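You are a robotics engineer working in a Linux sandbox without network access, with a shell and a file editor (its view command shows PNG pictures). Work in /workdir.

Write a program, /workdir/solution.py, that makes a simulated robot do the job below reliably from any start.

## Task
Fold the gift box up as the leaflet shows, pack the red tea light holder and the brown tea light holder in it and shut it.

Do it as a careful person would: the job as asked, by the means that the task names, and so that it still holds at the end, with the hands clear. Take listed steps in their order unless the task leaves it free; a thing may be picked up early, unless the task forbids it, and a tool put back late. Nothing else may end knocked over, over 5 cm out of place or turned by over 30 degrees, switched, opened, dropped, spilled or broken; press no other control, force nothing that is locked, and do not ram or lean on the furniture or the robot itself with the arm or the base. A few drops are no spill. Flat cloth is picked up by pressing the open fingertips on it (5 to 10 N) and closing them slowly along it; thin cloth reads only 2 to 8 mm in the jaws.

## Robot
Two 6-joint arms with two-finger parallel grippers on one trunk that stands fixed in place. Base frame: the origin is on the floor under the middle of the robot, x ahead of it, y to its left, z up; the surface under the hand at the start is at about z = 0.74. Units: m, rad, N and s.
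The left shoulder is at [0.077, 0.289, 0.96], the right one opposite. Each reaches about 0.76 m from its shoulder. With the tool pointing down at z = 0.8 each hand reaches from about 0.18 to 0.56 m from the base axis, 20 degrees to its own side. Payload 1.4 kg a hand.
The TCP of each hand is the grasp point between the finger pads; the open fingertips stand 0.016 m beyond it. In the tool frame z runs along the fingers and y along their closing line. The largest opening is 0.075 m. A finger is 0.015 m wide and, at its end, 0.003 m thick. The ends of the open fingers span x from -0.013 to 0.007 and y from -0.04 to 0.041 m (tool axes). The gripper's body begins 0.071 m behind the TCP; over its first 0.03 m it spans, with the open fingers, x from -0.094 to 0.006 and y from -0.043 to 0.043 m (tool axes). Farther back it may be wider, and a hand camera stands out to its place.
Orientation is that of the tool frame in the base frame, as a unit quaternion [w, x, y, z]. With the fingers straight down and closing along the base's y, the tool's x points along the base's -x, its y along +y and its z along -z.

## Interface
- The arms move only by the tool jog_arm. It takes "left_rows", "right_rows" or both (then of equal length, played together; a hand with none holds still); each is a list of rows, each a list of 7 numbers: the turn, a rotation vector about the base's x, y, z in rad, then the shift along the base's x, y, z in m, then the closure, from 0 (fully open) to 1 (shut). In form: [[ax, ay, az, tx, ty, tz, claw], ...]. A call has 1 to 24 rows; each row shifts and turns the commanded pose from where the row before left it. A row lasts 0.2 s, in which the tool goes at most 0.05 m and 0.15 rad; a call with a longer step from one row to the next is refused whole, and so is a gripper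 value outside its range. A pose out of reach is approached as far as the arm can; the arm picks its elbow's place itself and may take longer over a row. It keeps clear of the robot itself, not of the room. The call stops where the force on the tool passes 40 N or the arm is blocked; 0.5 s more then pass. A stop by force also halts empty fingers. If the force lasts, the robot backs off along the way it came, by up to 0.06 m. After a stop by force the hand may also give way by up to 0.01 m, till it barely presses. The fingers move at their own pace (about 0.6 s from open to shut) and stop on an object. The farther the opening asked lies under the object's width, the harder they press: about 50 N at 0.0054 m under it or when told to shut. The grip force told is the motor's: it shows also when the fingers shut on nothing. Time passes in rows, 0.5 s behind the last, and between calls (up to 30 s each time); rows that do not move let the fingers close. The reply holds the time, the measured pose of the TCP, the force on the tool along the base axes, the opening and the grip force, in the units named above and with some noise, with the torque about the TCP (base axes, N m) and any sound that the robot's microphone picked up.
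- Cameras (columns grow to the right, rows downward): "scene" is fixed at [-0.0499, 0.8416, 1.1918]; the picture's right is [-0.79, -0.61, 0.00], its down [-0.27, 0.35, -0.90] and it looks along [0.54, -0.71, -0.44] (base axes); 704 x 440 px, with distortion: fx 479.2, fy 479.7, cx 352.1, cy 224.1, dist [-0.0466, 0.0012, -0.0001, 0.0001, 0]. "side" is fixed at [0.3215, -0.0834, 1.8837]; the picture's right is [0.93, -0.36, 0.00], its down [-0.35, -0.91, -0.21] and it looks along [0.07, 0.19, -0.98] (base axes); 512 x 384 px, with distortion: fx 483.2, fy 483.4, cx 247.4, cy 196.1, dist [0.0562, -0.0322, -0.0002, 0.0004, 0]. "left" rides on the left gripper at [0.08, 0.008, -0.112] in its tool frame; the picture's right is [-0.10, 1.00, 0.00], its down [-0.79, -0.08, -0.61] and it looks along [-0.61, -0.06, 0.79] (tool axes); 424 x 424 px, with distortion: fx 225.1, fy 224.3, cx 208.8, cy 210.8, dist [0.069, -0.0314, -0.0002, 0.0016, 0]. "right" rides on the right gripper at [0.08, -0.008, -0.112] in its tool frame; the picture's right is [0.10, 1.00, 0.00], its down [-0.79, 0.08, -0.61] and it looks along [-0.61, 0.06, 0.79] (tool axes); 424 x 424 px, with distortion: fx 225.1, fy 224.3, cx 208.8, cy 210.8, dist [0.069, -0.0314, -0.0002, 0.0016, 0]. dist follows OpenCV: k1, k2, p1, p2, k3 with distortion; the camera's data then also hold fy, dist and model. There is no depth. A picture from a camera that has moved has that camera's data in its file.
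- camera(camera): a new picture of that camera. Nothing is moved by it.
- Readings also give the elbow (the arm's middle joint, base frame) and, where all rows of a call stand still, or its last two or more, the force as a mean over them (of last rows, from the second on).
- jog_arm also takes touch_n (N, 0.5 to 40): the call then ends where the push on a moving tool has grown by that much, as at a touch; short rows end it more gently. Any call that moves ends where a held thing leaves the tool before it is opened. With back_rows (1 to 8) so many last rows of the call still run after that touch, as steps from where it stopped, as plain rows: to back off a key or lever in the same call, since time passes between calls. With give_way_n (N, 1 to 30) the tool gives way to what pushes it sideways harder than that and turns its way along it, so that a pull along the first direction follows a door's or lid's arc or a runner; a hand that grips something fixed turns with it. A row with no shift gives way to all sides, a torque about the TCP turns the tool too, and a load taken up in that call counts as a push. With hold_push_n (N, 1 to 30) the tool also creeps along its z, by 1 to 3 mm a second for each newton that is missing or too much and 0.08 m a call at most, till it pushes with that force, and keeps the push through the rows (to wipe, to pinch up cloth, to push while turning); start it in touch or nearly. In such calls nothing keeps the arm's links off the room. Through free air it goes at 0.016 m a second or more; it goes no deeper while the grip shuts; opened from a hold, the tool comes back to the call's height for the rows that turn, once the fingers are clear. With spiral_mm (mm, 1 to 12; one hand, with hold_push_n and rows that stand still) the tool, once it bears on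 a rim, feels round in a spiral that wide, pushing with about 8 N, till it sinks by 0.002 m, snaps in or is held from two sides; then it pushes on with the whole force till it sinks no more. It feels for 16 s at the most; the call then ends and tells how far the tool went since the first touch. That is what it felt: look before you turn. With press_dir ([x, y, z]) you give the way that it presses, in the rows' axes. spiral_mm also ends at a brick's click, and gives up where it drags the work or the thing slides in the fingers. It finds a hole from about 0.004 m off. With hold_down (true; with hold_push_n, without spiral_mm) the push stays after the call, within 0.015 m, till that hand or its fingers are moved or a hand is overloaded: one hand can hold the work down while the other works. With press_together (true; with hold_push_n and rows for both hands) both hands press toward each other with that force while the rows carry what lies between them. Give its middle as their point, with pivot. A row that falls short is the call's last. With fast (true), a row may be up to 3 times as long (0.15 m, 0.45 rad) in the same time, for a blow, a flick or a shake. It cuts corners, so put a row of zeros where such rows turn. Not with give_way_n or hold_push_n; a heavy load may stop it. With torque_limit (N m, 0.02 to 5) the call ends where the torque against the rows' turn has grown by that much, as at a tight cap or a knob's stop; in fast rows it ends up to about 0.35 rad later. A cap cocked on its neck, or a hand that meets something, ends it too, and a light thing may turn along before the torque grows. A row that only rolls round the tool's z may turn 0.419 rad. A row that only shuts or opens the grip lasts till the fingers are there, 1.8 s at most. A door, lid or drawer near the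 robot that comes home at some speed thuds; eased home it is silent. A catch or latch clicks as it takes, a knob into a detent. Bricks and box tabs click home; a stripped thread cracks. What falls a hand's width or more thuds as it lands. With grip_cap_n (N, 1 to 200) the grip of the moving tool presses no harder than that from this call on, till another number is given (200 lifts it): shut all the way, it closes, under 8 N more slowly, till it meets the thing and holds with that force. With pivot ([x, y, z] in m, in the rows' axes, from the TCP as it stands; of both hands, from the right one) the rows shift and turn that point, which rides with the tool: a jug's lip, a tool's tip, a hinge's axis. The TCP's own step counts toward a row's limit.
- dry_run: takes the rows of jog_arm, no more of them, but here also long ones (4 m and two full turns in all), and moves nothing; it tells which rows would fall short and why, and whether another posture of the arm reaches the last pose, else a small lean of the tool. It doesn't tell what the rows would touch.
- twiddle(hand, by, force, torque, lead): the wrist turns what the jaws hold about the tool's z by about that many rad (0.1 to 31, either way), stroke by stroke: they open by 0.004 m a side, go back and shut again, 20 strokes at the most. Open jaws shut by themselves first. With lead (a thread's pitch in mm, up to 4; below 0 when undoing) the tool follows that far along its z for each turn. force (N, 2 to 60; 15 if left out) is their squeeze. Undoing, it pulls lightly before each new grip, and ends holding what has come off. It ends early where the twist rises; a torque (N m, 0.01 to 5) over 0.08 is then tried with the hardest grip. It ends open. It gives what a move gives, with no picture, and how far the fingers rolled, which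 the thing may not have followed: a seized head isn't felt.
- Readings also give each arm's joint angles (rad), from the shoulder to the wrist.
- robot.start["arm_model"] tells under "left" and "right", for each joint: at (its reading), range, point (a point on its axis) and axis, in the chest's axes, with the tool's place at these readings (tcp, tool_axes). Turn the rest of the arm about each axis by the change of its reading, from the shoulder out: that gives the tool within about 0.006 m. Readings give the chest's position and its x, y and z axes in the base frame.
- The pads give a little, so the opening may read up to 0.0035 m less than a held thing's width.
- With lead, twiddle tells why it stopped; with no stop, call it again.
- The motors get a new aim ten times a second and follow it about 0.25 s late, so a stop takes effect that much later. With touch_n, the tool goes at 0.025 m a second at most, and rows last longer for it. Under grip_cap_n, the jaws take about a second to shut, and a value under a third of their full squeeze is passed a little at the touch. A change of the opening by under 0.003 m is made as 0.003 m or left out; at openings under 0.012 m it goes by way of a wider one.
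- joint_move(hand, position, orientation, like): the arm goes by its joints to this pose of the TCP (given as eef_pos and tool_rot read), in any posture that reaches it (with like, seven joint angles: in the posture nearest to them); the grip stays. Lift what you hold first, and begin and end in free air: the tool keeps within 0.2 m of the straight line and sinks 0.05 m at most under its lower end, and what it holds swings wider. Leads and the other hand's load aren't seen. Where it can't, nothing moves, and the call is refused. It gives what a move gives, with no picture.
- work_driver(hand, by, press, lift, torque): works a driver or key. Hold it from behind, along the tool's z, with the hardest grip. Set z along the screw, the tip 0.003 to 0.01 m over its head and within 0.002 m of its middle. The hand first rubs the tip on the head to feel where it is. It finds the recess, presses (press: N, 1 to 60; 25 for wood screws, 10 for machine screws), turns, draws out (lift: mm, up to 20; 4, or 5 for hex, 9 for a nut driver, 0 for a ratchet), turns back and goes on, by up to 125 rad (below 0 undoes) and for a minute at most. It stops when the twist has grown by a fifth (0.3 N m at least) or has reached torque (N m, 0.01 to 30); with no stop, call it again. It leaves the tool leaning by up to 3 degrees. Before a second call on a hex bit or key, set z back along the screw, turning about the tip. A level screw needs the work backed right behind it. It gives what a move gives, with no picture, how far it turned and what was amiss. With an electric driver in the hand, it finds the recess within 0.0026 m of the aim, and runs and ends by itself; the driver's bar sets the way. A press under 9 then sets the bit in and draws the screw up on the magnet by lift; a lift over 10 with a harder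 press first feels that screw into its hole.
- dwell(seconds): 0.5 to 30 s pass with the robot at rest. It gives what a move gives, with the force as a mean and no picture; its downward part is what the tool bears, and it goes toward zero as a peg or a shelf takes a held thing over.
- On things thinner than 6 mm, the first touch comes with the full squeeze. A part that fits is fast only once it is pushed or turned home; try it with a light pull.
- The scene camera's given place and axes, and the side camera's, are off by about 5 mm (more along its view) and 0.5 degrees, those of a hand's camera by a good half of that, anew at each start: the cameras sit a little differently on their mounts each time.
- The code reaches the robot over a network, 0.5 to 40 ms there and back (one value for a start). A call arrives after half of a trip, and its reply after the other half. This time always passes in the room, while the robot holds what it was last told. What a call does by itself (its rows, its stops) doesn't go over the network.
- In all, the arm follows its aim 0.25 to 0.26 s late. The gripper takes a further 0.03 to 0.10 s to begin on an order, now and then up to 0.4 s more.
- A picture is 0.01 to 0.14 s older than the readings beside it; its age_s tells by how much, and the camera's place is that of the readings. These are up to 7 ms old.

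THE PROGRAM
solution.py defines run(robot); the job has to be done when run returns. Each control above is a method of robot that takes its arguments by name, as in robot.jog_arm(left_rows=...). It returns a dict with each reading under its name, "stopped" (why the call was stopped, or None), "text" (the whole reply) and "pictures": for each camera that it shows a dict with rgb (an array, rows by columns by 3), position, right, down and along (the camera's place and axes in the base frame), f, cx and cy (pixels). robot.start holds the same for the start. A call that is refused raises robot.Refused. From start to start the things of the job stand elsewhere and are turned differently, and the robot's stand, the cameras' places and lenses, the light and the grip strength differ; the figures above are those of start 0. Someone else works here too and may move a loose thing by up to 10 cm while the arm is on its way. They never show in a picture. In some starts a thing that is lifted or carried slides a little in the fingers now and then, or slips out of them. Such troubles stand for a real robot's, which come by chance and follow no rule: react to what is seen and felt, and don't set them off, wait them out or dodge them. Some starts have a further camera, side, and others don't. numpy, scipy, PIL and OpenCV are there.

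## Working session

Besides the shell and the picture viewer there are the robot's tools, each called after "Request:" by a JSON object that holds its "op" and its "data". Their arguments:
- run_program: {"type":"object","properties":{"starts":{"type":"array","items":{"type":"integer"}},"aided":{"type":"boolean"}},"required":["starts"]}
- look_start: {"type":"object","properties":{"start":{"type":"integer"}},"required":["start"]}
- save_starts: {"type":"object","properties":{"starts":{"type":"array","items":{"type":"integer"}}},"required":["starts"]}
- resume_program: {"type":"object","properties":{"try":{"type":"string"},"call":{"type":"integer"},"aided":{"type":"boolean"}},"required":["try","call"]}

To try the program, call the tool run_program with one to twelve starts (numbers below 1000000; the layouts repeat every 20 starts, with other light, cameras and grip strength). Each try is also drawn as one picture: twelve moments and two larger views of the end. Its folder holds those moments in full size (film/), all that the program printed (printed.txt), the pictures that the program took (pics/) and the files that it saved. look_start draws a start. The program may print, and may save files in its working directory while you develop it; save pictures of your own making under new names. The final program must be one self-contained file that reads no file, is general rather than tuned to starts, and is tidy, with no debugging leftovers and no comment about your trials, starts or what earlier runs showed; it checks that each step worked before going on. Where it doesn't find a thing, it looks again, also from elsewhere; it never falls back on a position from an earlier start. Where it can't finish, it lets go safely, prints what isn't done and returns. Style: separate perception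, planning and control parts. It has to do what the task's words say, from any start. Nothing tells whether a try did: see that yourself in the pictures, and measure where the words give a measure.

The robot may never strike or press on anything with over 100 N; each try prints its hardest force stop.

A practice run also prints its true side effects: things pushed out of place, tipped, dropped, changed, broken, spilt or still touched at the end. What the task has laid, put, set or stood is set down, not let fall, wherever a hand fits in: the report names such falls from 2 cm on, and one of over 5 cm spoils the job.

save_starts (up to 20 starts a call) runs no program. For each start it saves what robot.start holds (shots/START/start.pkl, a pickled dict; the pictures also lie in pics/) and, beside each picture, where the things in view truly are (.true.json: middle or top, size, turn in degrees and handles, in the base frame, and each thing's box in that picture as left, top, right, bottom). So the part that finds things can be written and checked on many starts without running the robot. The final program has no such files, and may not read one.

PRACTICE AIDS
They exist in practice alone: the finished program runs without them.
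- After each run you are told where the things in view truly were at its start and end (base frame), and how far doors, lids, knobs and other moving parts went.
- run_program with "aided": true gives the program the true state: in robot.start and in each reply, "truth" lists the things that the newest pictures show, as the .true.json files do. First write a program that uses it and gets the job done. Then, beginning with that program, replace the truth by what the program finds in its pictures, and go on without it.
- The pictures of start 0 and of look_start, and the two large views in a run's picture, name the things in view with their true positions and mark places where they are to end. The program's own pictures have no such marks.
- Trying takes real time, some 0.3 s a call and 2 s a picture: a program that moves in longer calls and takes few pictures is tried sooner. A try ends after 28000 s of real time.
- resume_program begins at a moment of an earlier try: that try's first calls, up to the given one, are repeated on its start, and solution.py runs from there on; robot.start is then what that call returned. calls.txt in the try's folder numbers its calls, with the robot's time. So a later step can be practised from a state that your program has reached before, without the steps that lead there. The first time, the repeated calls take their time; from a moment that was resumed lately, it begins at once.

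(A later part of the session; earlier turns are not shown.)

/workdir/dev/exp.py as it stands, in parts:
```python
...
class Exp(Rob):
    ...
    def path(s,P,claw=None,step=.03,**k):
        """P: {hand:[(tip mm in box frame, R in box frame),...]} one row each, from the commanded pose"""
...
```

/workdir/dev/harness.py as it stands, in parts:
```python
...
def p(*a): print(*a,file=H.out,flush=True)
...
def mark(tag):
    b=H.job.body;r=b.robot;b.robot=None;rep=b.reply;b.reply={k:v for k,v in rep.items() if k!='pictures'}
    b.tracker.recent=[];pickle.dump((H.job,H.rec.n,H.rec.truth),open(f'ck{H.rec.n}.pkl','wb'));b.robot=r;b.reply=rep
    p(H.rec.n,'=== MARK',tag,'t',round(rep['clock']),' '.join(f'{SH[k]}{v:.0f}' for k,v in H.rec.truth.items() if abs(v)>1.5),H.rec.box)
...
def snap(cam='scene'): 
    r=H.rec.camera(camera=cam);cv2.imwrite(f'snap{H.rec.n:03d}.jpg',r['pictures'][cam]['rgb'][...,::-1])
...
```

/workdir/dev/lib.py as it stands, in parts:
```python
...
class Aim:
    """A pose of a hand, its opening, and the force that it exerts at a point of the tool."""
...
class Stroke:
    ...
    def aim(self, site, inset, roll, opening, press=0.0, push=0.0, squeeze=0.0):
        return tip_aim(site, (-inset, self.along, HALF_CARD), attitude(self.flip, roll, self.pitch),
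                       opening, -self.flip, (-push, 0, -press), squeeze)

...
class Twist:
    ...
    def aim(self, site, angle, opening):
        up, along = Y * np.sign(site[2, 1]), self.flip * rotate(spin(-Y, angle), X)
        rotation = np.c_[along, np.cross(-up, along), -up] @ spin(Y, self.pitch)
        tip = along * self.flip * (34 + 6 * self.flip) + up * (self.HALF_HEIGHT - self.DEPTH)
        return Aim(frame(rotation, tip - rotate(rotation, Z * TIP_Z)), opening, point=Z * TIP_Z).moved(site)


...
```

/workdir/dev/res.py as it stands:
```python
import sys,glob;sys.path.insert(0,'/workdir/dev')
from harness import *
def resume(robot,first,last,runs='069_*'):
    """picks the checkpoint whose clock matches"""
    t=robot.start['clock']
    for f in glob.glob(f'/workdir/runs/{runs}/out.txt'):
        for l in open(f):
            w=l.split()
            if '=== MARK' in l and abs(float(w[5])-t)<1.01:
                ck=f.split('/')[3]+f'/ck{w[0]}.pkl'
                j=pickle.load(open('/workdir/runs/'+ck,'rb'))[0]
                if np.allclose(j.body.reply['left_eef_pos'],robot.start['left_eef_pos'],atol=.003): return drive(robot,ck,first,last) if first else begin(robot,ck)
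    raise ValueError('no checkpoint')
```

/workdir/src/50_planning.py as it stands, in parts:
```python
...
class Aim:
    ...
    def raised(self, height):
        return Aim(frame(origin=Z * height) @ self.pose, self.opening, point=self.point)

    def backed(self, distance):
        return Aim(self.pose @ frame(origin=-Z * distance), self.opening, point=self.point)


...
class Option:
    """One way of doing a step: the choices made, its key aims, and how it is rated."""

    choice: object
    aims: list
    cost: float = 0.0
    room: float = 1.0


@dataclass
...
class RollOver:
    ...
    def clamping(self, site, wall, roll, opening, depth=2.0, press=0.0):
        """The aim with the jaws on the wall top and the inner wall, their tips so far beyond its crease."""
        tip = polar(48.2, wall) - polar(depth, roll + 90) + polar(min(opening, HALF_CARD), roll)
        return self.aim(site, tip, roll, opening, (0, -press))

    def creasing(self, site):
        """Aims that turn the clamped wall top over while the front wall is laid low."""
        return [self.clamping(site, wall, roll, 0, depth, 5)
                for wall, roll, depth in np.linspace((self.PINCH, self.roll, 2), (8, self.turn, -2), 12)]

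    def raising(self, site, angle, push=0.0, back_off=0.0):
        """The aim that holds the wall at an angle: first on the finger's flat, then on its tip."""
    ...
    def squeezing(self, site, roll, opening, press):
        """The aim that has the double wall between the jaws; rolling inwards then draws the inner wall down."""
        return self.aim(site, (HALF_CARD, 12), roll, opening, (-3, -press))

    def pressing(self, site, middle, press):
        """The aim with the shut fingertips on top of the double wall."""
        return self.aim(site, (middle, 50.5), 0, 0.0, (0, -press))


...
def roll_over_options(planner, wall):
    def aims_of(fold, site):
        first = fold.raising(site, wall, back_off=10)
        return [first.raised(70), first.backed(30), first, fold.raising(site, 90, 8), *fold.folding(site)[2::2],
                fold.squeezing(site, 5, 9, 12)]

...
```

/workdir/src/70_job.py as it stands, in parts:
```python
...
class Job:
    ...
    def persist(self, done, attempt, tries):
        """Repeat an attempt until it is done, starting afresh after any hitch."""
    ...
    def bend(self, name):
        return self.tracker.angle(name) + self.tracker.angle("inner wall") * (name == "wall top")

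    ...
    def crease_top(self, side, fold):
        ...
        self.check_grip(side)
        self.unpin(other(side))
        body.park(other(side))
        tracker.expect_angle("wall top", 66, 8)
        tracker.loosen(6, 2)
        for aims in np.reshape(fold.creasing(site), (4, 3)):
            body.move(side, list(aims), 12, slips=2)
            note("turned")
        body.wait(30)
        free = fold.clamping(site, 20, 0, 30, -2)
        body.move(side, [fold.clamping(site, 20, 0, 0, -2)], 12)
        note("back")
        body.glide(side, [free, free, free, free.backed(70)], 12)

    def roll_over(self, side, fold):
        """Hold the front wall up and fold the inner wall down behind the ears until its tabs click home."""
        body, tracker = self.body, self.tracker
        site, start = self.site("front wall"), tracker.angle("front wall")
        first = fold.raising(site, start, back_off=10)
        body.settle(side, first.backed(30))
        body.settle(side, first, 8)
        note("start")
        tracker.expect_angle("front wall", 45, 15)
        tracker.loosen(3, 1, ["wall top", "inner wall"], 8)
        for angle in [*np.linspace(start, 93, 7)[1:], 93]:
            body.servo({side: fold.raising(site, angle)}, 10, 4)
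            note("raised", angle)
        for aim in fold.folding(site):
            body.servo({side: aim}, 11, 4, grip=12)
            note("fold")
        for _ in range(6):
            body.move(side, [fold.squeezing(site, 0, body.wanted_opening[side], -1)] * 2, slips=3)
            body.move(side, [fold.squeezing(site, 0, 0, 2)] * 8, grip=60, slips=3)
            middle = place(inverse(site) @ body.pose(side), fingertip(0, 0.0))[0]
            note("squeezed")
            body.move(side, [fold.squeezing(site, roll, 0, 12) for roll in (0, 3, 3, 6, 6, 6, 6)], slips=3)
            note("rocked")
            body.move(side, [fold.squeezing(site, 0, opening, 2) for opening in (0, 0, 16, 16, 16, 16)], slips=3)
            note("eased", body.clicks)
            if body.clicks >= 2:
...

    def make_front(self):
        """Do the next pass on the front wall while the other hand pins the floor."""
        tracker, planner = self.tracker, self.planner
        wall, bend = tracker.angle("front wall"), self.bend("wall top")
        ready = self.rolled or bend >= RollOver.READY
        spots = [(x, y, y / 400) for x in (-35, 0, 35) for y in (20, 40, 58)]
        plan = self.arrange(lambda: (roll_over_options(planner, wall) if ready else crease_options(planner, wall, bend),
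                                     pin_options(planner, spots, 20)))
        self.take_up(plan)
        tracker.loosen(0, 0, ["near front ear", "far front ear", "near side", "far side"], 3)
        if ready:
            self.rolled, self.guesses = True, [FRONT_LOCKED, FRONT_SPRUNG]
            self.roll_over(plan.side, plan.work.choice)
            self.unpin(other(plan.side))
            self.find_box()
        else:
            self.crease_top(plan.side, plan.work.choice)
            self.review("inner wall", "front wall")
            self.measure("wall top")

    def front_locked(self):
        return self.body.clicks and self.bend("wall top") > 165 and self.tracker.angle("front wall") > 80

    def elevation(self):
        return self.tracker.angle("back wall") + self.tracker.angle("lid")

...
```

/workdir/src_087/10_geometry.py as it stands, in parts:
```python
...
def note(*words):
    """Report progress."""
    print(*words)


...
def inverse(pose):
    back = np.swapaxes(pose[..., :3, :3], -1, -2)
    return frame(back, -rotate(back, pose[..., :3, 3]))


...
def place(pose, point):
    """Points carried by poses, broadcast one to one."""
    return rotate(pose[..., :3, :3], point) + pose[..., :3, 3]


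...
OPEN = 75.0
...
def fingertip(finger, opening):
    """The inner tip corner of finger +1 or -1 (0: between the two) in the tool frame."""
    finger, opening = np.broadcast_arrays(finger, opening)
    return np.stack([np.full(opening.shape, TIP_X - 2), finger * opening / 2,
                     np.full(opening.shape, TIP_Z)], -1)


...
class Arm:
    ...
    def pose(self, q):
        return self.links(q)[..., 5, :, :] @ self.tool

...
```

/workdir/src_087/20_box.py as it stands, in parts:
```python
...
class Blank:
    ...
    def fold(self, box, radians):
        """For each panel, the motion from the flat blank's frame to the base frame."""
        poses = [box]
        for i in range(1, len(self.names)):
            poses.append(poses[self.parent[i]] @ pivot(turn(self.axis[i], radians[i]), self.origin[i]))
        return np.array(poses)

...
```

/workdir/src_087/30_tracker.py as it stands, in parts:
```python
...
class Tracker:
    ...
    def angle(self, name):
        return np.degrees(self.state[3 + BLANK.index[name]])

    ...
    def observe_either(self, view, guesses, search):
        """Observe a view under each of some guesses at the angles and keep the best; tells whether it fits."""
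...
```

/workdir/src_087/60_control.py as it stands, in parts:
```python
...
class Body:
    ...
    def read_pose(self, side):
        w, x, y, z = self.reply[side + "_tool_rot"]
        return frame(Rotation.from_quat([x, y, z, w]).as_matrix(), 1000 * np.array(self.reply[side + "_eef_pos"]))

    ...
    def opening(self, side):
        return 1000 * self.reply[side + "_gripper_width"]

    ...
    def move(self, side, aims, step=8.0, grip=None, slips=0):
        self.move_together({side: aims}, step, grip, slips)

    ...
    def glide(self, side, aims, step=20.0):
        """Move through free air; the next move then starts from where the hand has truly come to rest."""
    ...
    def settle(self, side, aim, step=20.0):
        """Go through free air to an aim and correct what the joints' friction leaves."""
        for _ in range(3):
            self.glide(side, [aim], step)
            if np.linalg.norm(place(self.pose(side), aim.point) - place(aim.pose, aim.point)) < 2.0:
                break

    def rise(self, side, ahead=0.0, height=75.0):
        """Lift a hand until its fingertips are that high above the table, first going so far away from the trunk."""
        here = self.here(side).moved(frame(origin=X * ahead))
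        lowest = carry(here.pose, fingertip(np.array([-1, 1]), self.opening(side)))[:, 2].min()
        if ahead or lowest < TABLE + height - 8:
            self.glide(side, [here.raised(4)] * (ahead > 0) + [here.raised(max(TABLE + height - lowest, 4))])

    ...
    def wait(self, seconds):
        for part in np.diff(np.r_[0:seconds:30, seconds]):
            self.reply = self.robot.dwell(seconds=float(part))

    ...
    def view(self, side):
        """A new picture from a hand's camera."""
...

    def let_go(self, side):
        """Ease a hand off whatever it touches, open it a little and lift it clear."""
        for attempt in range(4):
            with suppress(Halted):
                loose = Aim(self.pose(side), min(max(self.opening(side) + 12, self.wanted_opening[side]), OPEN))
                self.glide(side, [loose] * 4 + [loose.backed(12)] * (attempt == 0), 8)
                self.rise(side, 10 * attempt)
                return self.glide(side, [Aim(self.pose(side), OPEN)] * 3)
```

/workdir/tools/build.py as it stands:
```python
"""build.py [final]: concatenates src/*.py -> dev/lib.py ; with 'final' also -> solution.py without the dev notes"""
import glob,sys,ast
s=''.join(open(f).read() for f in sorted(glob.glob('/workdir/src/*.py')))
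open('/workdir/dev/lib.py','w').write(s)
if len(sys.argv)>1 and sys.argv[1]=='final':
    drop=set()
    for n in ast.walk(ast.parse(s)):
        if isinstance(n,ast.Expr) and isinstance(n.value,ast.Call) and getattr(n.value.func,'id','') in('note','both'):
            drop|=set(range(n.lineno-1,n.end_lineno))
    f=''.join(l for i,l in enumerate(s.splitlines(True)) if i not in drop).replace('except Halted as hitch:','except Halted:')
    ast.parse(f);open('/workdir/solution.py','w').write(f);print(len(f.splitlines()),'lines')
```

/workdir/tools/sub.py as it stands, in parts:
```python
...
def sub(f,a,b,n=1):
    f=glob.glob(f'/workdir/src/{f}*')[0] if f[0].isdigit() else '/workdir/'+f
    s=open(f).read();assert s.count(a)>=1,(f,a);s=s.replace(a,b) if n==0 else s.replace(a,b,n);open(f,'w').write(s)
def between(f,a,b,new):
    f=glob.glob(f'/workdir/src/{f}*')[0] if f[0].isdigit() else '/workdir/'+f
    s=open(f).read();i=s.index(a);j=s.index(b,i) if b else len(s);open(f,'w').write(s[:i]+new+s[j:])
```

```bash
cd /workdir && cat > /tmp/e.py <<'EOF'
from sub import *
sub('50','''    cost: float = 0.0
    room: float = 1.0
''','''    cost: float = 0.0
    room: float = 1.0
    alone: int = 0
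''')
sub('50','"""One way of doing a step: the choices made, its key aims, and how it is rated."""','"""One way of doing a step: the choices made, its key aims, its rating, and how many last aims need no help."""')
between('70','        for _ in range(6):\n            body.move(side, [fold.squeezing','    def make_front','''        for roll in (0, 6, 9, 9):
            body.move(side, [fold.squeezing(site, 0, 0, 2)] * 8, grip=60, slips=3)
            middle = place(inverse(site) @ body.pose(side), fingertip(0, 0.0))[0]
            note("squeezed")
            if roll:
                body.move(side, [fold.squeezing(site, part * roll, 0, 12) for part in (0, 0.5, 0.5, 1, 1, 1)], slips=3)
                note("rocked")
            body.move(side, [fold.squeezing(site, roll, 16, 2 + roll)] * 4, slips=3)
            note("eased", body.clicks)
            if body.clicks >= 2:
                break
        free = fold.aim(site, (11, 8), 0, 30)
        body.glide(side, [free, free, free.raised(70)], 12)
        if tracker.observe_either(body.view(side), self.guesses) and self.front_stands():
            top = fold.pressing(site, middle, 0)
            body.settle(side, top.raised(10))
            with suppress(Halted):
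                body.move(side, [fold.pressing(site, middle, press) for press in (3, 10, 16, 22, 26, 26, 26, 26, 0)], 6)
            note("pressed", body.clicks)
            body.glide(side, [top.raised(30)], 12)

''')
between('70','    def front_locked','    def elevation','''    def front_stands(self):
        return self.bend("wall top") > 165 and self.tracker.angle("front wall") > 80

    def front_locked(self):
        return self.body.clicks and self.front_stands()

''')
EOF
PYTHONPATH=tools python3 /tmp/e.py; python3 tools/build.py; sed -n '/def observe_either/,/^    def /p' src/30_tracker.py; cat > solution.py <<'EOF'
import sys;sys.path.insert(0,'/workdir/dev')
from res import *
@guarded
def run(robot):
    j=resume(robot,None,None,'087_*')
    try:
        j.make_front();mark('C')
        j.persist(j.front_locked,j.make_front,2);mark('R')
    except (Unfinished,Halted) as e: p('UNFINISHED',e)
    snap()
EOF
```

```text
    def observe_either(self, view, guesses, search):
        """Observe a view under each of some guesses at the angles and keep the best; tells whether it fits."""
        start, outcomes = (self.state, self.covariance, self.correction, self.unsure), []
        for guess in guesses:
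            self.state, self.covariance, self.correction, self.unsure = deepcopy(start)
            self.expect_angles(guess)
            merit = self.observe(view, search) * self.quality * overlap(view, self.panel_poses())
            outcomes.append((merit, self.state, self.covariance, self.correction, self.unsure))
        merit, *best = max(outcomes, key=lambda outcome: outcome[0])
        self.state, self.covariance, self.correction, self.unsure = best if merit > 0.5 else start
        self.recent, view.pose = [], self.camera_pose(view)
        return merit > 0.5

    def discover(self, views):
```

Request:
{"op": "resume_program", "data": {"try": "087_start40", "call": 369, "aided": true}}

```text
start 40: the program ran to its end; ended at 1305 s after 105 calls; force stops 0; side effects: gift is still touched; picture: runs/089_start40/film.png
truly, at the start (base frame, m): gift box middle [0.386, 0.145, 0.741], turned 23.0 degrees; tea light holder middle [0.436, -0.12, 0.749], turned 142.0 degrees; gift box inside top [0.385, 0.147, 0.743], turned 23.0 degrees; tea light holder middle [0.593, -0.068, 0.749], turned -109.0 degrees; gift box left side middle [0.284, 0.101, 0.741], turned to 0.0 degrees (shut 90.0, open 0.0); gift box left back ear middle [0.243, 0.198, 0.741], turned to 0.0 degrees (shut 90.0, open 0.0); gift box back wall middle [0.344, 0.242, 0.741], turned to -0.0 degrees (shut 90.0, open 0.0); gift box left front ear middle [0.326, 0.003, 0.741], turned to -0.0 degrees (shut 90.0, open 0.0); gift box front wall middle [0.427, 0.048, 0.741], turned to -0.0 degrees (shut 90.0, open 0.0); gift box wall top middle [0.438, 0.023, 0.741], turned to -0.0 degrees (shut 90.0, open 0.0); mill collar middle [0.355, -0.338, 0.748], turned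 -90.0 degrees; gift box right side middle [0.487, 0.189, 0.741], turned to 0.0 degrees (shut 90.0, open 0.0); gift box left lid wing middle [0.211, 0.298, 0.741], turned to 0.0 degrees (shut 90.0, open 0.0); gift box inner wall middle [0.449, -0.002, 0.741], turned to 0.0 degrees (shut 90.0, open 0.0); gift box lid middle [0.304, 0.335, 0.741], turned to -0.0 degrees (shut 90.0, open 0.0); gift box right back ear middle [0.445, 0.285, 0.741], turned to 0.0 degrees (shut 90.0, open 0.0)
truly, at the end (base frame, m): gift box middle [0.353, 0.143, 0.741], turned 0.0 degrees; tea light holder middle [0.436, -0.12, 0.749], turned 142.0 degrees; gift box inside top [0.353, 0.144, 0.743], turned 0.0 degrees; tea light holder middle [0.593, -0.068, 0.749], turned -109.0 degrees; gift box front wall middle [0.353, 0.045, 0.76], turned to 49.0 degrees (shut 90.0, open 0.0); gift box inner wall middle [0.353, 0.052, 0.792], turned to 72.7 degrees (shut 90.0, open 0.0); gift box left front ear middle [0.295, 0.062, 0.767], turned to 85.2 degrees (shut 90.0, open 0.0); gift box wall top middle [0.353, 0.03, 0.781], turned to 39.5 degrees (shut 90.0, open 0.0); gift box right front ear middle [0.411, 0.062, 0.767], turned to 85.1 degrees (shut 90.0, open 0.0); gift box left side middle [0.266, 0.143, 0.766], turned to 87.8 degrees (shut 90.0, open 0.0); gift box right side middle [0.441, 0.143, 0.766], turned to 87.7 degrees (shut 90.0, open 0.0); gift box left back ear middle [0.293, 0.224, 0.766], turned to 83.1 degrees (shut 90.0, open 0.0); gift box right back ear middle [0.414, 0.224, 0.767], turned to 83.2 degrees (shut 90.0, open 0.0); gift box back wall middle [0.353, 0.249, 0.741], turned to 0.0 degrees (shut 90.0, open 0.0); gift box lid middle [0.354, 0.349, 0.741],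 turned to -0.0 degrees (shut 90.0, open 0.0); gift box left lid wing middle [0.253, 0.352, 0.742], turned to 0.2 degrees (shut 90.0, open 0.0)
truly, parts that move: gift box left side turns from 90 (shut) to 0 (open) degrees: 0 at the start, 0 to 91.6 on the way, 87.8 at the end; gift box left back ear turns from 90 (shut) to 0 (open) degrees: 0 at the start, 0 to 83.6 on the way, 83.1 at the end; gift box back wall turns from 90 (shut) to 0 (open) degrees: -0 at the start, -0.2 to 1 on the way, 0 at the end; gift box left front ear turns from 90 (shut) to 0 (open) degrees: -0 at the start, -0 to 113.6 on the way, 85.2 at the end; gift box front wall turns from 90 (shut) to 0 (open) degrees: -0 at the start, -0.3 to 88.9 on the way, 49 at the end; gift box wall top turns from 90 (shut) to 0 (open) degrees: -0 at the start, -0 to 154.6 on the way, 39.5 at the end; gift box right side turns from 90 (shut) to 0 (open) degrees: 0 at the start, 0 to 91.7 on the way, 87.7 at the end; gift box left lid wing turns from 90 (shut) to 0 (open) degrees: 0 at the start, 0 to 0.2 on the way, 0.2 at the end
```

```bash
cd /workdir && W=150 tools/f
```

```text
369 plan right 0.9 RollOver(flip=-1, pitch=-12, along=-20, roll=-42, turn=30) [-31.   20.    1.5] | l [ 40.  157.6 180.9] w75 g0 | L88 LF83 T8 R88 I8 
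371   look l q0.92/0.99 j[-2 -1  2] T=14(8) I=1(8) err [-15   1   0]
377   look r q0.82/0.99 j[2 1 0] T=14(8) I=1(8) err [-15   1   0]
382 start | r [ -19.6 -192.4    0.8] w30 g0 | L88 LF83 T8 R88 I8 RF83
383 under | r [ -22.3 -173.     2.2] F[ 0  1 -1] w30 g0 | L88 LF83 T8 R88 I8 RF83
388 lifted | r [ -22.  -115.4   76.6] F[1 2 1] w30 g0 | L86 LF84 F51 T18 R86 I16 RF84
390 in -36 | r [ -11.3 -139.6   59.6] F[0 0 1] w24 g0 | L86 LF84 F36 T12 R86 I11 RF83
391 in -22 | r [ -17.3 -141.2   40.5] F[ 1  2 -2] w24 g0 | L86 LF84 F28 T10 R86 I10 RF83
392 in -8 | r [ -20.9 -130.7   26.4] F[ 0  1 -1] w24 g0 | L86 LF84 F28 T10 R86 I10 RF83
393 in 2 | r [ -20.9 -124.7   19.3] F[ 0  1 -1] w24 g0 | L86 LF84 F28 T10 R86 I10 RF83
394 in 2 | r [ -18.7 -123.2   20.4] F[ 0  1 -1] w24 g0 | L86 LF84 F28 T10 R86 I10 RF83
395 in 2 | r [ -19.  -123.1   20.4] F[0 1 0] w24 g0 | L86 LF84 F28 T10 R86 I10 RF83
396 clamped | r [ -21.  -122.5   23.5] F[0 0 1] w3 g26 | L86 LF84 F28 T16 R86 I6 RF83
400 turned | r [ -21.9 -124.    17.9] F[ 0 -1 -5] w3 g27 | L86 LF84 F22 T31 R86 I10 RF83
401 turned | r [ -22.6 -124.8   17.8] F[ 1  0 -5] w3 g28 | L86 LF84 F21 T49 R86 I11 RF83
402 turned | r [ -22.7 -126.2   16.1] F[ 1  0 -6] w3 g28 | L86 LF84 F18 T69 R86 I14 RF83
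403 turned | r [ -22.9 -124.2   22.2] F[ 1 -1 -8] w3 g29 | L86 LF84 F24 T77 R86 I19 RF83
405 back | r [ -21.9 -126.    19.2] F[ 0  0 -1] w3 g30 | L86 LF84 F21 T63 R86 I7 RF83
408   look r q0.79/0.96 j[ 0 -3  0] F=20~(24) T=61~(51) I=11~(8) LB=96~(84) err [-14   3   0]
410   look r q0.83/0.99 j[ 1  0 -1] F=17~(24) T=44(51) I=19(8) LB=96~(84) err [-15   3   0]
410 === MARK C t 1155 L86 LF84 F24 T51 R86 I8 RF83 (360, 125, 0, 0.0, 0)
410 slide left Pinch(name='near side', flip=-1, pitch=0, along=0) [330. 131.] -0.0 0.6 | r [-25.  -58.9 153.1] w75 g0 | L86 LF84 F24 T51 R86 I8 RF83
413   look l q0.82/0.99 j[1 1 0] F=23~(24) T=44(51) I=18(8) LB=84~(84) err [-15   2   0]
420   look l q0.91/0.99 j[ 0 -3 -1] F=22(24) T=43(51) I=17(8) LB=83~(84) err [-15   1   1]
420 plan right 0.6 RollOver(flip=-1, pitch=12, along=0, roll=-42, turn=0) [-0.  54.8  4. ] | l [  6.4 -21.9 131.8] w74 g0 | L88 LF84 F24 T51 R86 I8 RF
422   look l q0.90/0.98 j[-1  1  2] I=18(8) LB=83(84) err [-15   0   0]
428   look r q0.76/0.96 j[ 1 -2  1] T=43(51) I=17(8) err [-15   1   1]
434 start | r [  16.  -142.7   -1.1] w74 g0 | L84 LF84 F9 T84 R83 I11 RF83
435 raised 35.8 | r [   8.3 -140.9   -1. ] F[-2  6  2] w75 g0 | L84 LF84 F9 T84 R83 I11 RF83
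436 raised 47.2 | r [ -37.8 -126.9    6.2] F[2 8 6] w75 g0 | L84 LF84 F29 T83 R83 I11 RF83
437 raised 58.7 | r [ -28.7 -114.7   20.7] F[6 9 9] w75 g0 | L84 LF84 F50 T83 R83 I11 RF83
438 raised 70.1 | r [ -21.  -111.6   22.1] F[ 6 11  8] w72 g2 | L84 LF83 F54 T83 R83 I11 RF83
439 raised 81.6 | r [ -20.6 -108.1   21.9] F[ 6 12  7] w65 g2 | L83 LF84 F60 T83 R83 I11 RF84
440 raised 93.0 | r [ -19.7 -105.1   21.3] F[ 5 14  5] w60 g6 | L83 LF85 F66 T83 R83 I11 RF86
441 raised 93 | r [ -19.4 -104.9   21.6] F[ 4 16  3] w60 g6 | L83 LF85 F66 T83 R83 I11 RF86
442 fold | r [ -19.4 -101.5   23.8] F[ 4 18  2] w59 g11 | L83 LF85 F65 T83 R83 I12 RF86
443 fold | r [-18.9 -93.9  23.9] F[ 3 13  2] w57 g9 | L86 LF101 F77 T85 R86 I14 RF102
444 fold | r [-18.8 -86.6  24.3] F[ 4 12  2] w57 g8 | L92 LF114 F89 T86 R92 I14 RF115
445 fold | r [-18.4 -85.   23.5] F[ 5 11  4] w56 g8 | L89 LF90 F89 T85 R92 I15 RF114
446 fold | r [-16.3 -81.1  18.1] F[6 9 2] w55 g10 | L89 LF90 F89 T85 R92 I15 RF114
447 fold | r [-12.4 -82.9   7.4] F[6 8 1] w53 g8 | L89 LF89 F87 T86 R92 I18 RF107
448 fold | r [-12.3 -83.5   6.9] F[7 7 1] w53 g9 | L89 LF89 F87 T86 R92 I19 RF107
449 fold | r [-11.9 -84.1   6.6] F[8 7 2] w52 g9 | L89 LF89 F87 T86 R92 I19 RF106
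450 squeezed | r [-14.2 -74.4   4.6] F[2 1 4] w49 g46 | L89 LF89 F81 T83 R89 I30 RF89
451 eased 0 | r [-14.3 -89.7   2.6] F[2 4 5] w40 g50 | L89 LF89 F80 T8 R89 I116 RF89
452 squeezed | r [-13.9 -81.2   1.9] F[2 2 4] w40 g47 | L89 LF89 F80 T6 R89 I118 RF89
453 rocked | r [-15.2 -77.7   2. ] F[ 3  2 -8] w40 g46 | L90 LF89 F84 T5 R89 I120 RF89
454 eased 0 | r [-14.5 -85.5   3.1] F[ 3  2 -1] w40 g47 | L90 LF89 F84 T5 R89 I120 RF89
455 squeezed | r [-17.8 -79.    0.5] F[3 1 4] w38 g40 | L89 LF89 F82 T3 R89 I122 RF89
456 rocked | r [-16.3 -75.1   2.1] F[ 4  0 -3] w39 g50 | L89 LF89 F87 T2 R87 I122 RF89
456 HALT an aim is out of reach | r [-16.2 -83.1   3. ] F[ 4  0 -3] w39 g50 | L89 LF89 F87 T2 R87 I122 RF89
456 HITCH an aim is out of reach | r [-16.2 -83.1   3. ] F[ 4  0 -3] w39 g50 | L89 LF89 F87 T2 R87 I122 RF89
460 HALT an aim is out of reach | r [-30.4 -82.3   8.2] w51 g1 | L88 LF89 F80 T40 R88 I86 RF89
461 HALT an aim is out of reach | r [-29.7 -84.5   8.3] w62 g0 | L88 LF87 F60 T40 R88 I73 RF87
462 HALT an aim is out of reach | r [-27.6 -82.5   8.8] w74 g0 | L88 LF86 F50 T40 R88 I73 RF85
463 HALT an aim is out of reach | r [-27.6 -82.5   8.8] w74 g0 | L88 LF86 F50 T40 R88 I73 RF85
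465   look l q0.77/0.98 j[-5 -1  0] F=90(50) T=96~(40) I=91(73) err [-14   1   0]
465   look l q0.91/0.99 j[-5 -1  0] F=56~(50) T=54(40) I=59~(73) err [-14   0   0]
465 slide left Pinch(name='near side', flip=-1, pitch=0, along=0) [348.  32.] 0.0 0.6 | l [-21.3  49.4 237.2] w75 g0 | L88 LF86 F50 T40 R88 I73 RF85
465 HALT an aim is out of reach | r [-30.2 -82.9   8.8] w74 g0 | L88 LF86 F50 T40 R88 I73 RF85
465 HALT an aim is out of reach | r [-30.2 -82.9   8.8] w74 g0 | L88 LF86 F50 T40 R88 I73 RF85
465 HALT an aim is out of reach | r [-30.2 -82.9   8.8] w74 g0 | L88 LF86 F50 T40 R88 I73 RF85
465 HITCH no free way | r [-30.2 -82.9   8.8] w74 g0 | L88 LF86 F50 T40 R88 I73 RF85
468 HALT an aim is out of reach | r [-22.4 -72.7   7.2] w74 g0 | L88 LF85 F49 T40 R88 I73 RF85
469 HALT an aim is out of reach | r [-22.4 -72.5   7.3] w74 g0 | L88 LF85 F49 T40 R88 I73 RF85
470 HALT an aim is out of reach | r [-22.4 -72.5   7.3] w74 g0 | L88 LF85 F49 T40 R88 I73 RF85
471 HALT an aim is out of reach | r [-22.4 -72.4   7.2] w74 g0 | L88 LF85 F49 T40 R88 I73 RF85
473   look l q0.90/0.99 j[ -6 -11   0] F=53~(49) T=54(40) I=60~(73) err [-13   1   0]
UNFINISHED 2 attempts have failed
wall 136 clock 1304.9 n 474
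```

```bash
cd /workdir && cat > /tmp/e.py <<'EOF'
from sub import *
sub('50','''        return [self.clamping(site, wall, roll, 0, depth, 5)
                for wall, roll, depth in np.linspace((self.PINCH, self.roll, 2), (8, self.turn, -2), 12)]''',
'''        return [self.clamping(site, wall, roll, 0, depth, press)
                for wall, roll, depth, press in np.linspace((self.PINCH, self.roll, 2, 5), (6, self.turn, -1, 12), 12)]''')
sub('50','''        return [first.raised(70), first.backed(30), first, fold.raising(site, 90, 8)''','''        return [first.backed(45).raised(60), first.backed(45), first, fold.raising(site, 90, 8)''')
sub('70','''        first = fold.raising(site, start, back_off=10)
        body.settle(side, first.backed(30))''','''        first = fold.raising(site, start, back_off=10)
        body.settle(side, first.backed(45))''')
sub('70','''        body.wait(30)
        free = fold.clamping''','''        body.wait(30)
        note("held")
        free = fold.clamping''')
between('60','    def let_go(self',None,'''    def back_out(self, side):
        """Move a hand a little way up and back along its fingers, by plain steps that need no plan."""
        row = [0.0, 0.0, 0.0, *(0.005 * (Z - self.read_pose(side)[:3, 2])), 1 - self.wanted_opening[side] / OPEN]
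        self.reply = self.robot.jog_arm(**{side + "_rows": [row] * 3})
        self.command[side] = self.read_pose(side)

    def let_go(self, side):
        """Ease a hand off whatever it touches, open it a little and lift it clear."""
        for attempt in range(5):
            try:
                loose = Aim(self.pose(side), min(max(self.opening(side) + 12, self.wanted_opening[side]), OPEN))
                self.glide(side, [loose] * 4 + [loose.backed(12)] * (attempt == 0), 8)
                self.rise(side, 10 * attempt)
                return self.glide(side, [Aim(self.pose(side), OPEN)] * 3)
            except Halted:
                self.back_out(side)
''')
EOF
PYTHONPATH=tools python3 /tmp/e.py; python3 tools/build.py; sed -n '/^class Arm/,/^def /p' src/10_geometry.py | sed -n '/def solve/,/def margin/p'
```

```text
    def solve(self, pose):
        """Joint angles in the elbow-up posture; NaN where the pose is out of reach."""
        points, axes = self.points, self.axes
        motion = pose @ inverse(self.tool)
        reach = place(motion, self.wrist) - points[0]
        azimuth = np.arctan2(reach[..., 1], reach[..., 0])
        unswing = turn(Z, -azimuth)
        attitude = unswing @ motion[..., :3, :3]
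        roll_axis = rotate(attitude, axes[5])
        bend = np.arccos(np.clip(roll_axis[..., 1] * axes[5, 1], -1, 1))
        bent = turn(axes[4], bend)
        v = rotate(bent, axes[5])
        pitch = np.arctan2(roll_axis[..., 0], roll_axis[..., 2]) - np.arctan2(v[..., 0], v[..., 2])
        pitched = turn(Y, pitch)
        rest = np.swapaxes(pitched @ bent, -1, -2) @ attitude
        roll = np.arctan2(rest[..., 0, 2], rest[..., 0, 0]) * axes[5, 1]
        end = rotate(unswing, reach) + points[0] - rotate(pitched, self.wrist - points[3]) - points[1]
        upper, fore = points[2] - points[1], points[3] - points[2]
        a, b = np.hypot(upper[0], upper[2]), np.hypot(fore[0], fore[2])
        cosine = (end[..., 0] ** 2 + end[..., 2] ** 2 - a * a - b * b) / (2 * a * b)
        fold = np.arccos(np.where(abs(cosine) < 0.985, cosine, np.nan))
        elbow = fold - np.arctan2(fore[0], fore[2])
        shoulder = np.arctan2(end[..., 0], end[..., 2]) - np.arctan2(b * np.sin(fold), a + b * np.cos(fold))
        wrist = (pitch - shoulder - elbow + np.pi) % (2 * np.pi) - np.pi
        return np.stack([azimuth * axes[0, 2], shoulder, elbow, wrist, bend, roll], -1)

    def margin(self, q):
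```

Request:
{"op": "resume_program", "data": {"try": "087_start40", "call": 369, "aided": true}}

```text
start 40: the program ran to its end; ended at 1322 s after 119 calls; force stops 0; side effects: none; picture: runs/090_start40/film.png
truly, at the start (base frame, m): gift box middle [0.386, 0.145, 0.741], turned 23.0 degrees; tea light holder middle [0.436, -0.12, 0.749], turned 142.0 degrees; gift box inside top [0.385, 0.147, 0.743], turned 23.0 degrees; tea light holder middle [0.593, -0.068, 0.749], turned -109.0 degrees; gift box left side middle [0.284, 0.101, 0.741], turned to 0.0 degrees (shut 90.0, open 0.0); gift box left back ear middle [0.243, 0.198, 0.741], turned to 0.0 degrees (shut 90.0, open 0.0); gift box back wall middle [0.344, 0.242, 0.741], turned to -0.0 degrees (shut 90.0, open 0.0); gift box left front ear middle [0.326, 0.003, 0.741], turned to -0.0 degrees (shut 90.0, open 0.0); gift box front wall middle [0.427, 0.048, 0.741], turned to -0.0 degrees (shut 90.0, open 0.0); gift box wall top middle [0.438, 0.023, 0.741], turned to -0.0 degrees (shut 90.0, open 0.0); mill collar middle [0.355, -0.338, 0.748], turned -90.0 degrees; gift box right side middle [0.487, 0.189, 0.741], turned to 0.0 degrees (shut 90.0, open 0.0); gift box left lid wing middle [0.211, 0.298, 0.741], turned to 0.0 degrees (shut 90.0, open 0.0); gift box inner wall middle [0.449, -0.002, 0.741], turned to 0.0 degrees (shut 90.0, open 0.0); gift box lid middle [0.304, 0.335, 0.741], turned to -0.0 degrees (shut 90.0, open 0.0); gift box right back ear middle [0.445, 0.285, 0.741], turned to 0.0 degrees (shut 90.0, open 0.0)
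truly, at the end (base frame, m): gift box middle [0.364, 0.19, 0.741], turned 5.0 degrees; tea light holder middle [0.436, -0.12, 0.749], turned 142.0 degrees; gift box inside top [0.364, 0.191, 0.743], turned 5.0 degrees; tea light holder middle [0.593, -0.068, 0.749], turned -109.0 degrees; gift box inner wall middle [0.373, 0.089, 0.796], turned to 63.4 degrees (shut 90.0, open 0.0); gift box wall top middle [0.374, 0.072, 0.777], turned to 32.5 degrees (shut 90.0, open 0.0); gift box front wall middle [0.373, 0.091, 0.758], turned to 42.3 degrees (shut 90.0, open 0.0); gift box left front ear middle [0.313, 0.104, 0.767], turned to 84.1 degrees (shut 90.0, open 0.0); gift box right front ear middle [0.429, 0.113, 0.767], turned to 83.8 degrees (shut 90.0, open 0.0); gift box left side middle [0.277, 0.182, 0.766], turned to 87.7 degrees (shut 90.0, open 0.0); gift box right side middle [0.452, 0.197, 0.766], turned to 87.5 degrees (shut 90.0, open 0.0); gift box left back ear middle [0.297, 0.266, 0.767], turned to 83.3 degrees (shut 90.0, open 0.0); gift box right back ear middle [0.418, 0.276, 0.767], turned to 83.4 degrees (shut 90.0, open 0.0); gift box back wall middle [0.356, 0.295, 0.742], turned to 0.2 degrees (shut 90.0, open 0.0); gift box leaflet middle [0.634, 0.213, 0.887], turned -88.0 degrees; gift box lid middle [0.347, 0.395, 0.742], turned to -0.2 degrees (shut 90.0, open 0.0)
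truly, parts that move: gift box left side turns from 90 (shut) to 0 (open) degrees: 0 at the start, 0 to 92 on the way, 87.7 at the end; gift box left back ear turns from 90 (shut) to 0 (open) degrees: 0 at the start, 0 to 83.6 on the way, 83.3 at the end; gift box back wall turns from 90 (shut) to 0 (open) degrees: -0 at the start, -1.1 to 0.4 on the way, 0.2 at the end; gift box left front ear turns from 90 (shut) to 0 (open) degrees: -0 at the start, -0 to 97.3 on the way, 84.1 at the end; gift box front wall turns from 90 (shut) to 0 (open) degrees: -0 at the start, -0 to 83.1 on the way, 42.3 at the end; gift box wall top turns from 90 (shut) to 0 (open) degrees: -0 at the start, -0 to 106.2 on the way, 32.5 at the end; gift box right side turns from 90 (shut) to 0 (open) degrees: 0 at the start, 0 to 92 on the way, 87.5 at the end; gift box left lid wing turns from 90 (shut) to 0 (open) degrees: 0 at the start, 0 to 0.2 on the way, 0.2 at the end
```

```bash
cd /workdir && W=130 tools/f | sed -n '/clamped/,$p' | sed -E 's/ (L|R|LF|RF)8[0-9]//g'
```

```text
394 clamped | r [ -19.3 -120.9   23.1] F[0 0 1] w3 g28 | F30 T16 I5
398 turned | r [ -19.9 -121.6   18.1] F[ 0 -1 -7] w3 g30 | F22 T33 I6
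399 turned | r [ -20.8 -125.1   10.6] F[ 0 -1 -6] w3 g30 | F13 T63 I6
400 turned | r [ -20.4 -127.2    1.8] F[ 0 -1 -6] w3 g28 | T93 I7
401 turned | r [ -20.5 -127.1    4.1] F[  1   0 -12] w3 g28 | T106 I14
402 held | r [ -20.9 -126.7    4. ] F[  1   0 -12] w3 g28 | T106 I13
403 back | r [ -20.8 -126.5   15. ] w3 g28 | F14 T70 I8
406   look r q0.82/0.97 j[ 0 -6  0] F=16~(14) T=69~(62) I=3~(8) LB=89~(84) err [-14   1   0]
408   look r q0.63/0.96 j[0 0 0] F=14~(14) T=51~(62) I=6~(8) LB=89~(84) err [-14   1   0]
410   look r q0.72/0.89 j[ 0 -1  0] F=9(14) T=51~(62) I=5~(8) LB=83~(84) err [-14   1   0]
412   look r q0.85/0.98 j[ 0  0 -1] T=58~(62) I=11(8) LB=83~(84) err [-14   1   0]
412 === MARK C t 1163 F14 T62 I8 (359, 129, 0, 0.0, 0)
412 slide left Pinch(name='near side', flip=-1, pitch=0, along=0) [330. 131.] -0.0 0.6 | r [-54.1 -56.  127.3] w75 g0 | F
415   look l q0.90/0.99 j[1 0 0] T=58~(62) LB=83~(84) err [-14   1   0]
422   look l q0.94/0.99 j[ 1 -2 -1] T=58(62) LB=83~(84) err [-13   1   0]
422 plan right 0.6 RollOver(flip=-1, pitch=12, along=0, roll=-42, turn=0) [-0.  54.8  4. ] | l [  7.1 -20.6 132.8] w74 g0 | LF
424   look l q0.89/0.98 j[1 1 1] LB=83(84) err [-14   0   0]
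430   look r q0.72/0.96 j[ 2 -2  1] T=58(62) err [-14   1   1]
435 start | r [  -0.4 -129.4    0.6] w75 g0 | F14 T62 I8
436 raised 26.7 | r [   0.5 -120.9    5.5] F[0 1 0] w75 g0 | F18 T62 I8
437 raised 40.0 | r [  -1.3 -114.2   12.7] F[0 2 1] w75 g1 | F31 T62 I8
438 raised 53.2 | r [  -1.3 -105.3   24.1] F[0 3 1] w75 g1 | F47 T62 I8
439 raised 66.5 | r [  -1.2 -101.5   26.5] F[0 5 1] w72 g2 | F54 T62 I8
440 raised 79.7 | r [ -1.3 -89.8  32.1] F[0 5 1] w66 g2 | F76 T62 I8
441 raised 93.0 | r [ -1.6 -85.7  32.8] F[0 7 0] w60 g14 | F83 T62 I9
442 slip 1 | r [ -1.7 -87.7  31.5] w58 g0 | F70 T75 I11
444 raised 93 | r [ -0.6 -75.2  35.2] F[0 5 0] w60 g13 | F79 T47 I9
445 fold | r [ -0.6 -72.6  38.3] F[ 0  4 -2] w60 g12 | F78 T48 I9
446 fold | r [ -1.  -79.4  33.9] F[ 0  3 -3] w54 g10 | F66 T75 I12
447 fold | r [ -0.8 -71.5  35.5] F[ 1  1 -3] w54 g8 | F75 T79 I12
448 fold | r [  0.1 -69.7  35.5] F[ 1 -1 -5] w54 g15 | F76 T84 I16 RF90
449 fold | r [  2.5 -69.4  34.8] F[ 0 -2 -8] w54 g13 | F75 T86 I18
450 fold | r [  1.  -71.   32.8] F[  0  -3 -12] w53 g13 | L90 F71 T90 R90 I20
451 fold | r [  1.8 -71.   26.8] F[  0  -4 -13] w53 g11 | L90 F71 T88 R90 I22
452 fold | r [  1.4 -71.2  23.6] F[  0  -4 -15] w52 g8 | L90 F71 T84 R90 I28
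453 squeezed | r [  0.3 -62.9  22.6] F[ 0  1 -4] w44 g49 | L90 F67 T15 R90 I106
454 eased 0 | r [ -0.3 -70.7  21.8] F[ 0  2 -3] w44 g49 | L90 F68 T15 R90 I106
455 squeezed | r [  0.2 -63.1  22.7] F[ 0  1 -4] w44 g49 | L90 F67 T15 R90 I106
456 rocked | r [ -0.1 -61.7  22.3] F[  1   2 -13] w44 g49 | L91 LF94 F71 T14 R91 I107 RF94
457 eased 0 | r [  0.5 -68.2  22.8] F[  0   2 -11] w44 g49 | L91 LF95 F72 T15 R91 I107 RF95
458 squeezed | r [ -0.2 -63.2  22.9] F[ 0  1 -4] w44 g49 | L90 F67 T14 R90 I107
459 rocked | r [  1.9 -58.7  23.3] F[  1   1 -14] w44 g48 | L92 LF97 F72 T14 R92 I108 RF97
459 HALT an aim is out of reach | r [  1.9 -66.7  23.6] F[  1   1 -14] w44 g48 | L92 LF97 F72 T14 R92 I108 RF97
459 HITCH an aim is out of reach | r [  1.9 -66.7  23.6] F[  1   1 -14] w44 g48 | L92 LF97 F72 T14 R92 I108 RF97
462 HALT an aim is out of reach | r [ -5.2 -59.5  23.8] F[  0   2 -14] w44 g48 | L92 LF90 F72 T15 R92 I107 RF90
464 HALT an aim is out of reach | r [ 11.9 -51.2   4.7] w56 g0 | F42 T31 I64
465 HALT an aim is out of reach | r [ 22.3 -40.8   6.1] w56 g0 | F42 T32 I64
466 HALT an aim is out of reach | r [ 18.  -45.3  30.7] w56 g0 | F42 T32 I63
467 HALT an aim is out of reach | r [ 29.  -34.2  55.6] w56 g0 | F42 T32 I63
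468 HALT an aim is out of reach | r [ 36.9 -27.   63. ] w56 g0 | F42 T32 I63
468 HALT an aim is out of reach | r [ 36.9 -27.   63. ] w56 g0 | F42 T32 I63
468 HALT an aim is out of reach | r [ 36.9 -27.   63. ] w56 g0 | F42 T32 I63
469 HALT an aim is out of reach | r [ 37.8 -24.5  65.3] w56 g0 | F42 T32 I63
469 HALT an aim is out of reach | r [ 37.8 -24.5  65.3] w56 g0 | F42 T32 I63
469 HALT an aim is out of reach | r [ 37.8 -24.5  65.3] w56 g0 | F42 T32 I63
470 HALT an aim is out of reach | r [ 37.8 -24.5  65.3] w56 g0 | F42 T32 I63
470 HALT an aim is out of reach | r [ 37.8 -24.5  65.3] w56 g0 | F42 T32 I63
470 HALT an aim is out of reach | r [ 37.8 -24.5  65.3] w56 g0 | F42 T32 I63
470 HALT an aim is out of reach | r [ 37.8 -24.5  65.3] w56 g0 | F42 T32 I63
470 HALT an aim is out of reach | r [ 37.8 -24.5  65.3] w56 g0 | F42 T32 I63
470 HALT an aim is out of reach | r [ 37.8 -24.5  65.3] w56 g0 | F42 T32 I63
471 HALT row 1 (row 1: the arm would meet the other arm; short by 0.004 m and 0.0 rad) | l [51.3 68.6 87.5] w75 g0 | F42 
472 HALT row 1 (row 1: the arm would meet the other arm; short by 0.014 m and 0.0 rad) | l [52.4 68.5 87.2] F[0 0 1] w75 g0 | 
472 HALT an aim is out of reach | r [ 37.8 -24.5  65.3] w56 g0 | F42 T32 I63
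472 HALT an aim is out of reach | r [ 37.8 -24.5  65.3] w56 g0 | F42 T32 I63
472 HALT an aim is out of reach | r [ 37.8 -24.5  65.3] w56 g0 | F42 T32 I63
473 HALT row 1 (row 1: the arm would meet the other arm; short by 0.015 m and 0.0 rad) | l [52.5 68.5 87.2] F[0 0 1] w75 g0 | 
474 HALT row 1 (row 1: the arm would meet the other arm; short by 0.015 m and 0.0 rad) | l [52.5 68.5 87.2] F[0 0 1] w75 g0 | 
476   look l q0.54/0.78 j[0 0 0] F=89(42) T=88(32) I=91(63) B=0~(0) D=0~(-0) P=0~(0) LB=83~(83) LW=0~(0) RF=88(84) RB=83~(83) RW=0
476   look l q0.93/0.99 j[-21 -57  -1] F=43~(42) T=54(32) I=49~(63) B=-3~(0) D=3~(-0) P=1~(0) L=87~(88) LF=85~(84) LB=81~(83) LW=1
476 slide left Pinch(name='near side', flip=-1, pitch=0, along=0) [330.  65.] 15.0 0.6 | l [-17.9  59.5 230.2] w75 g0 | F
476 HALT an aim is out of reach | r [  7.4 -82.1  64.5] w56 g0 | F42 T32 I63
476 HALT an aim is out of reach | r [  7.4 -82.1  64.5] w56 g0 | F42 T32 I63
476 HALT an aim is out of reach | r [  7.4 -82.1  64.5] w56 g0 | F42 T32 I63
476 HITCH no free way | r [  7.4 -82.1  64.5] w56 g0 | F42 T32 I63
478 HALT an aim is out of reach | r [  7.7 -81.8  64. ] w56 g0 | F42 T32 I63
479 HALT an aim is out of reach | r [  1.1 -89.5  59.7] w56 g0 | F42 T32 I63
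480 HALT an aim is out of reach | r [ -3.2 -92.   74. ] w56 g0 | F42 T32 I63
482 HALT an aim is out of reach | r [ -10.9 -100.6   85.1] w68 g0 | F42 T32 I63
484 HALT an aim is out of reach | r [ -16.6 -106.3   95.5] w75 g0 | F42 T32 I63
487   look l q0.94/0.99 j[ 2 -1  0] F=49~(42) T=55(32) I=40~(63) B=0~(0) D=-1~(-0) P=1~(0) L=86~(88) LF=86~(84) LB=80~(83) LW=-1~(
UNFINISHED 2 attempts have failed
wall 148 clock 1319.9 n 488
```

```bash
cd /workdir && grep -n -B1 -A1 "BETWEEN_EARS" src_067/*.py | head -20; sed -n '/def margin/,/def leverage/p' src/10_geometry.py | head -30; grep -n "SPHERE" -A6 src/10_geometry.py | head -50
```

```text
src_067/50_planning.py-276-# At the front the inner finger has to fit between the ears.
src_067/50_planning.py:277:BETWEEN_EARS = [(-24, 0, 0.0), (-16, 8, 0.0), (-32, -8, 0.05), (-8, 17, 0.3)]
src_067/50_planning.py-278-STROKES = {"side": (47.9, _anywhere(0, -25, 25, -50, 50)), "wing": (39.7, _anywhere(0, -15, 15)),
src_067/50_planning.py:279:           "flap": (39.3, _anywhere(0, -30, 30)), "wall top": (52.0, BETWEEN_EARS), "front wall": (50.5, BETWEEN_EARS)}
src_067/50_planning.py-280-
    def margin(self, q):
        """Radians left to the nearest joint limit or to the stretched elbow."""
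        room = np.minimum(q - self.limits[:, 0], self.limits[:, 1] - q).min(-1)
        return np.nan_to_num(np.minimum(room, q[..., 2] - 0.5), nan=-1.0)

    def leverage(self, q, point):
117:HAND_SPHERES = [(0, 1, 11, 5, 1), (-3, 2, 0, 8, 1), (4, 5, -15, 9, 1), (3, 7, -35, 13, 1), (5, 23, -54, 12, 1),
118-                (-15, 4, -14, 8, 1), (-30, 10, -30, 11, 1), (-52, 10, -42, 11, 1), (-72, 14, -53, 11, 1),
119-                (-20, 16, -46, 12, 1), (-45, 24, -57, 13, 1), (-90, 20, -61, 14, 1),
120-                (-3, 46, -92, 12, 0), (-91, 43, -84, 13, 0), (-46, 34, -111, 14, 0), (-42, 0, -158, 37, 0),
121-                (-46, 0, -170, 39, 0), (88, 0, -128, 22, 0), (23, 0, -130, 18, 0), (-99, 0, -114, 13, 0)]
122:WRIST_SPHERES = [(-71, 0, -7, 48), (-17, 0, -51, 50), (0, 0, -91, 57)]
123:FOREARM_SPHERES = [(14, 0, -64, 34), (-6, 0, -129, 43), (0, 0, -180, 45), (10, 0, -230, 45), (60, 0, -245, 45)]
124:UPPER_ARM_SPHERES = [(0, 0, -60, 46), (0, 0, -125, 44)]
125:_HAND = np.array(HAND_SPHERES + [(x, -y, z, r, f) for x, y, z, r, f in HAND_SPHERES if y], float)
126:SPHERE_RADII = np.r_[_HAND[:, 3], [s[3] for s in WRIST_SPHERES + FOREARM_SPHERES + UPPER_ARM_SPHERES]]
127:BULKY = (SPHERE_RADII > 12) | (SPHERE_RADII == 5)
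128-
129-
130-def fingertip(finger, opening):
131-    """The inner tip corner of finger +1 or -1 (0: between the two) in the tool frame."""
132-    finger, opening = np.broadcast_arrays(finger, opening)
133-    return np.stack([np.full(opening.shape, TIP_X - 2), finger * opening / 2,
--
223:            carry(links[..., 3, :, :], self.wrist + np.array(WRIST_SPHERES)[:, :3]),
224:            carry(links[..., 2, :, :], self.points[3] + np.array(FOREARM_SPHERES)[:, :3]),
225:            carry(links[..., 1, :, :], self.points[2] + np.array(UPPER_ARM_SPHERES)[:, :3])], -2)
```

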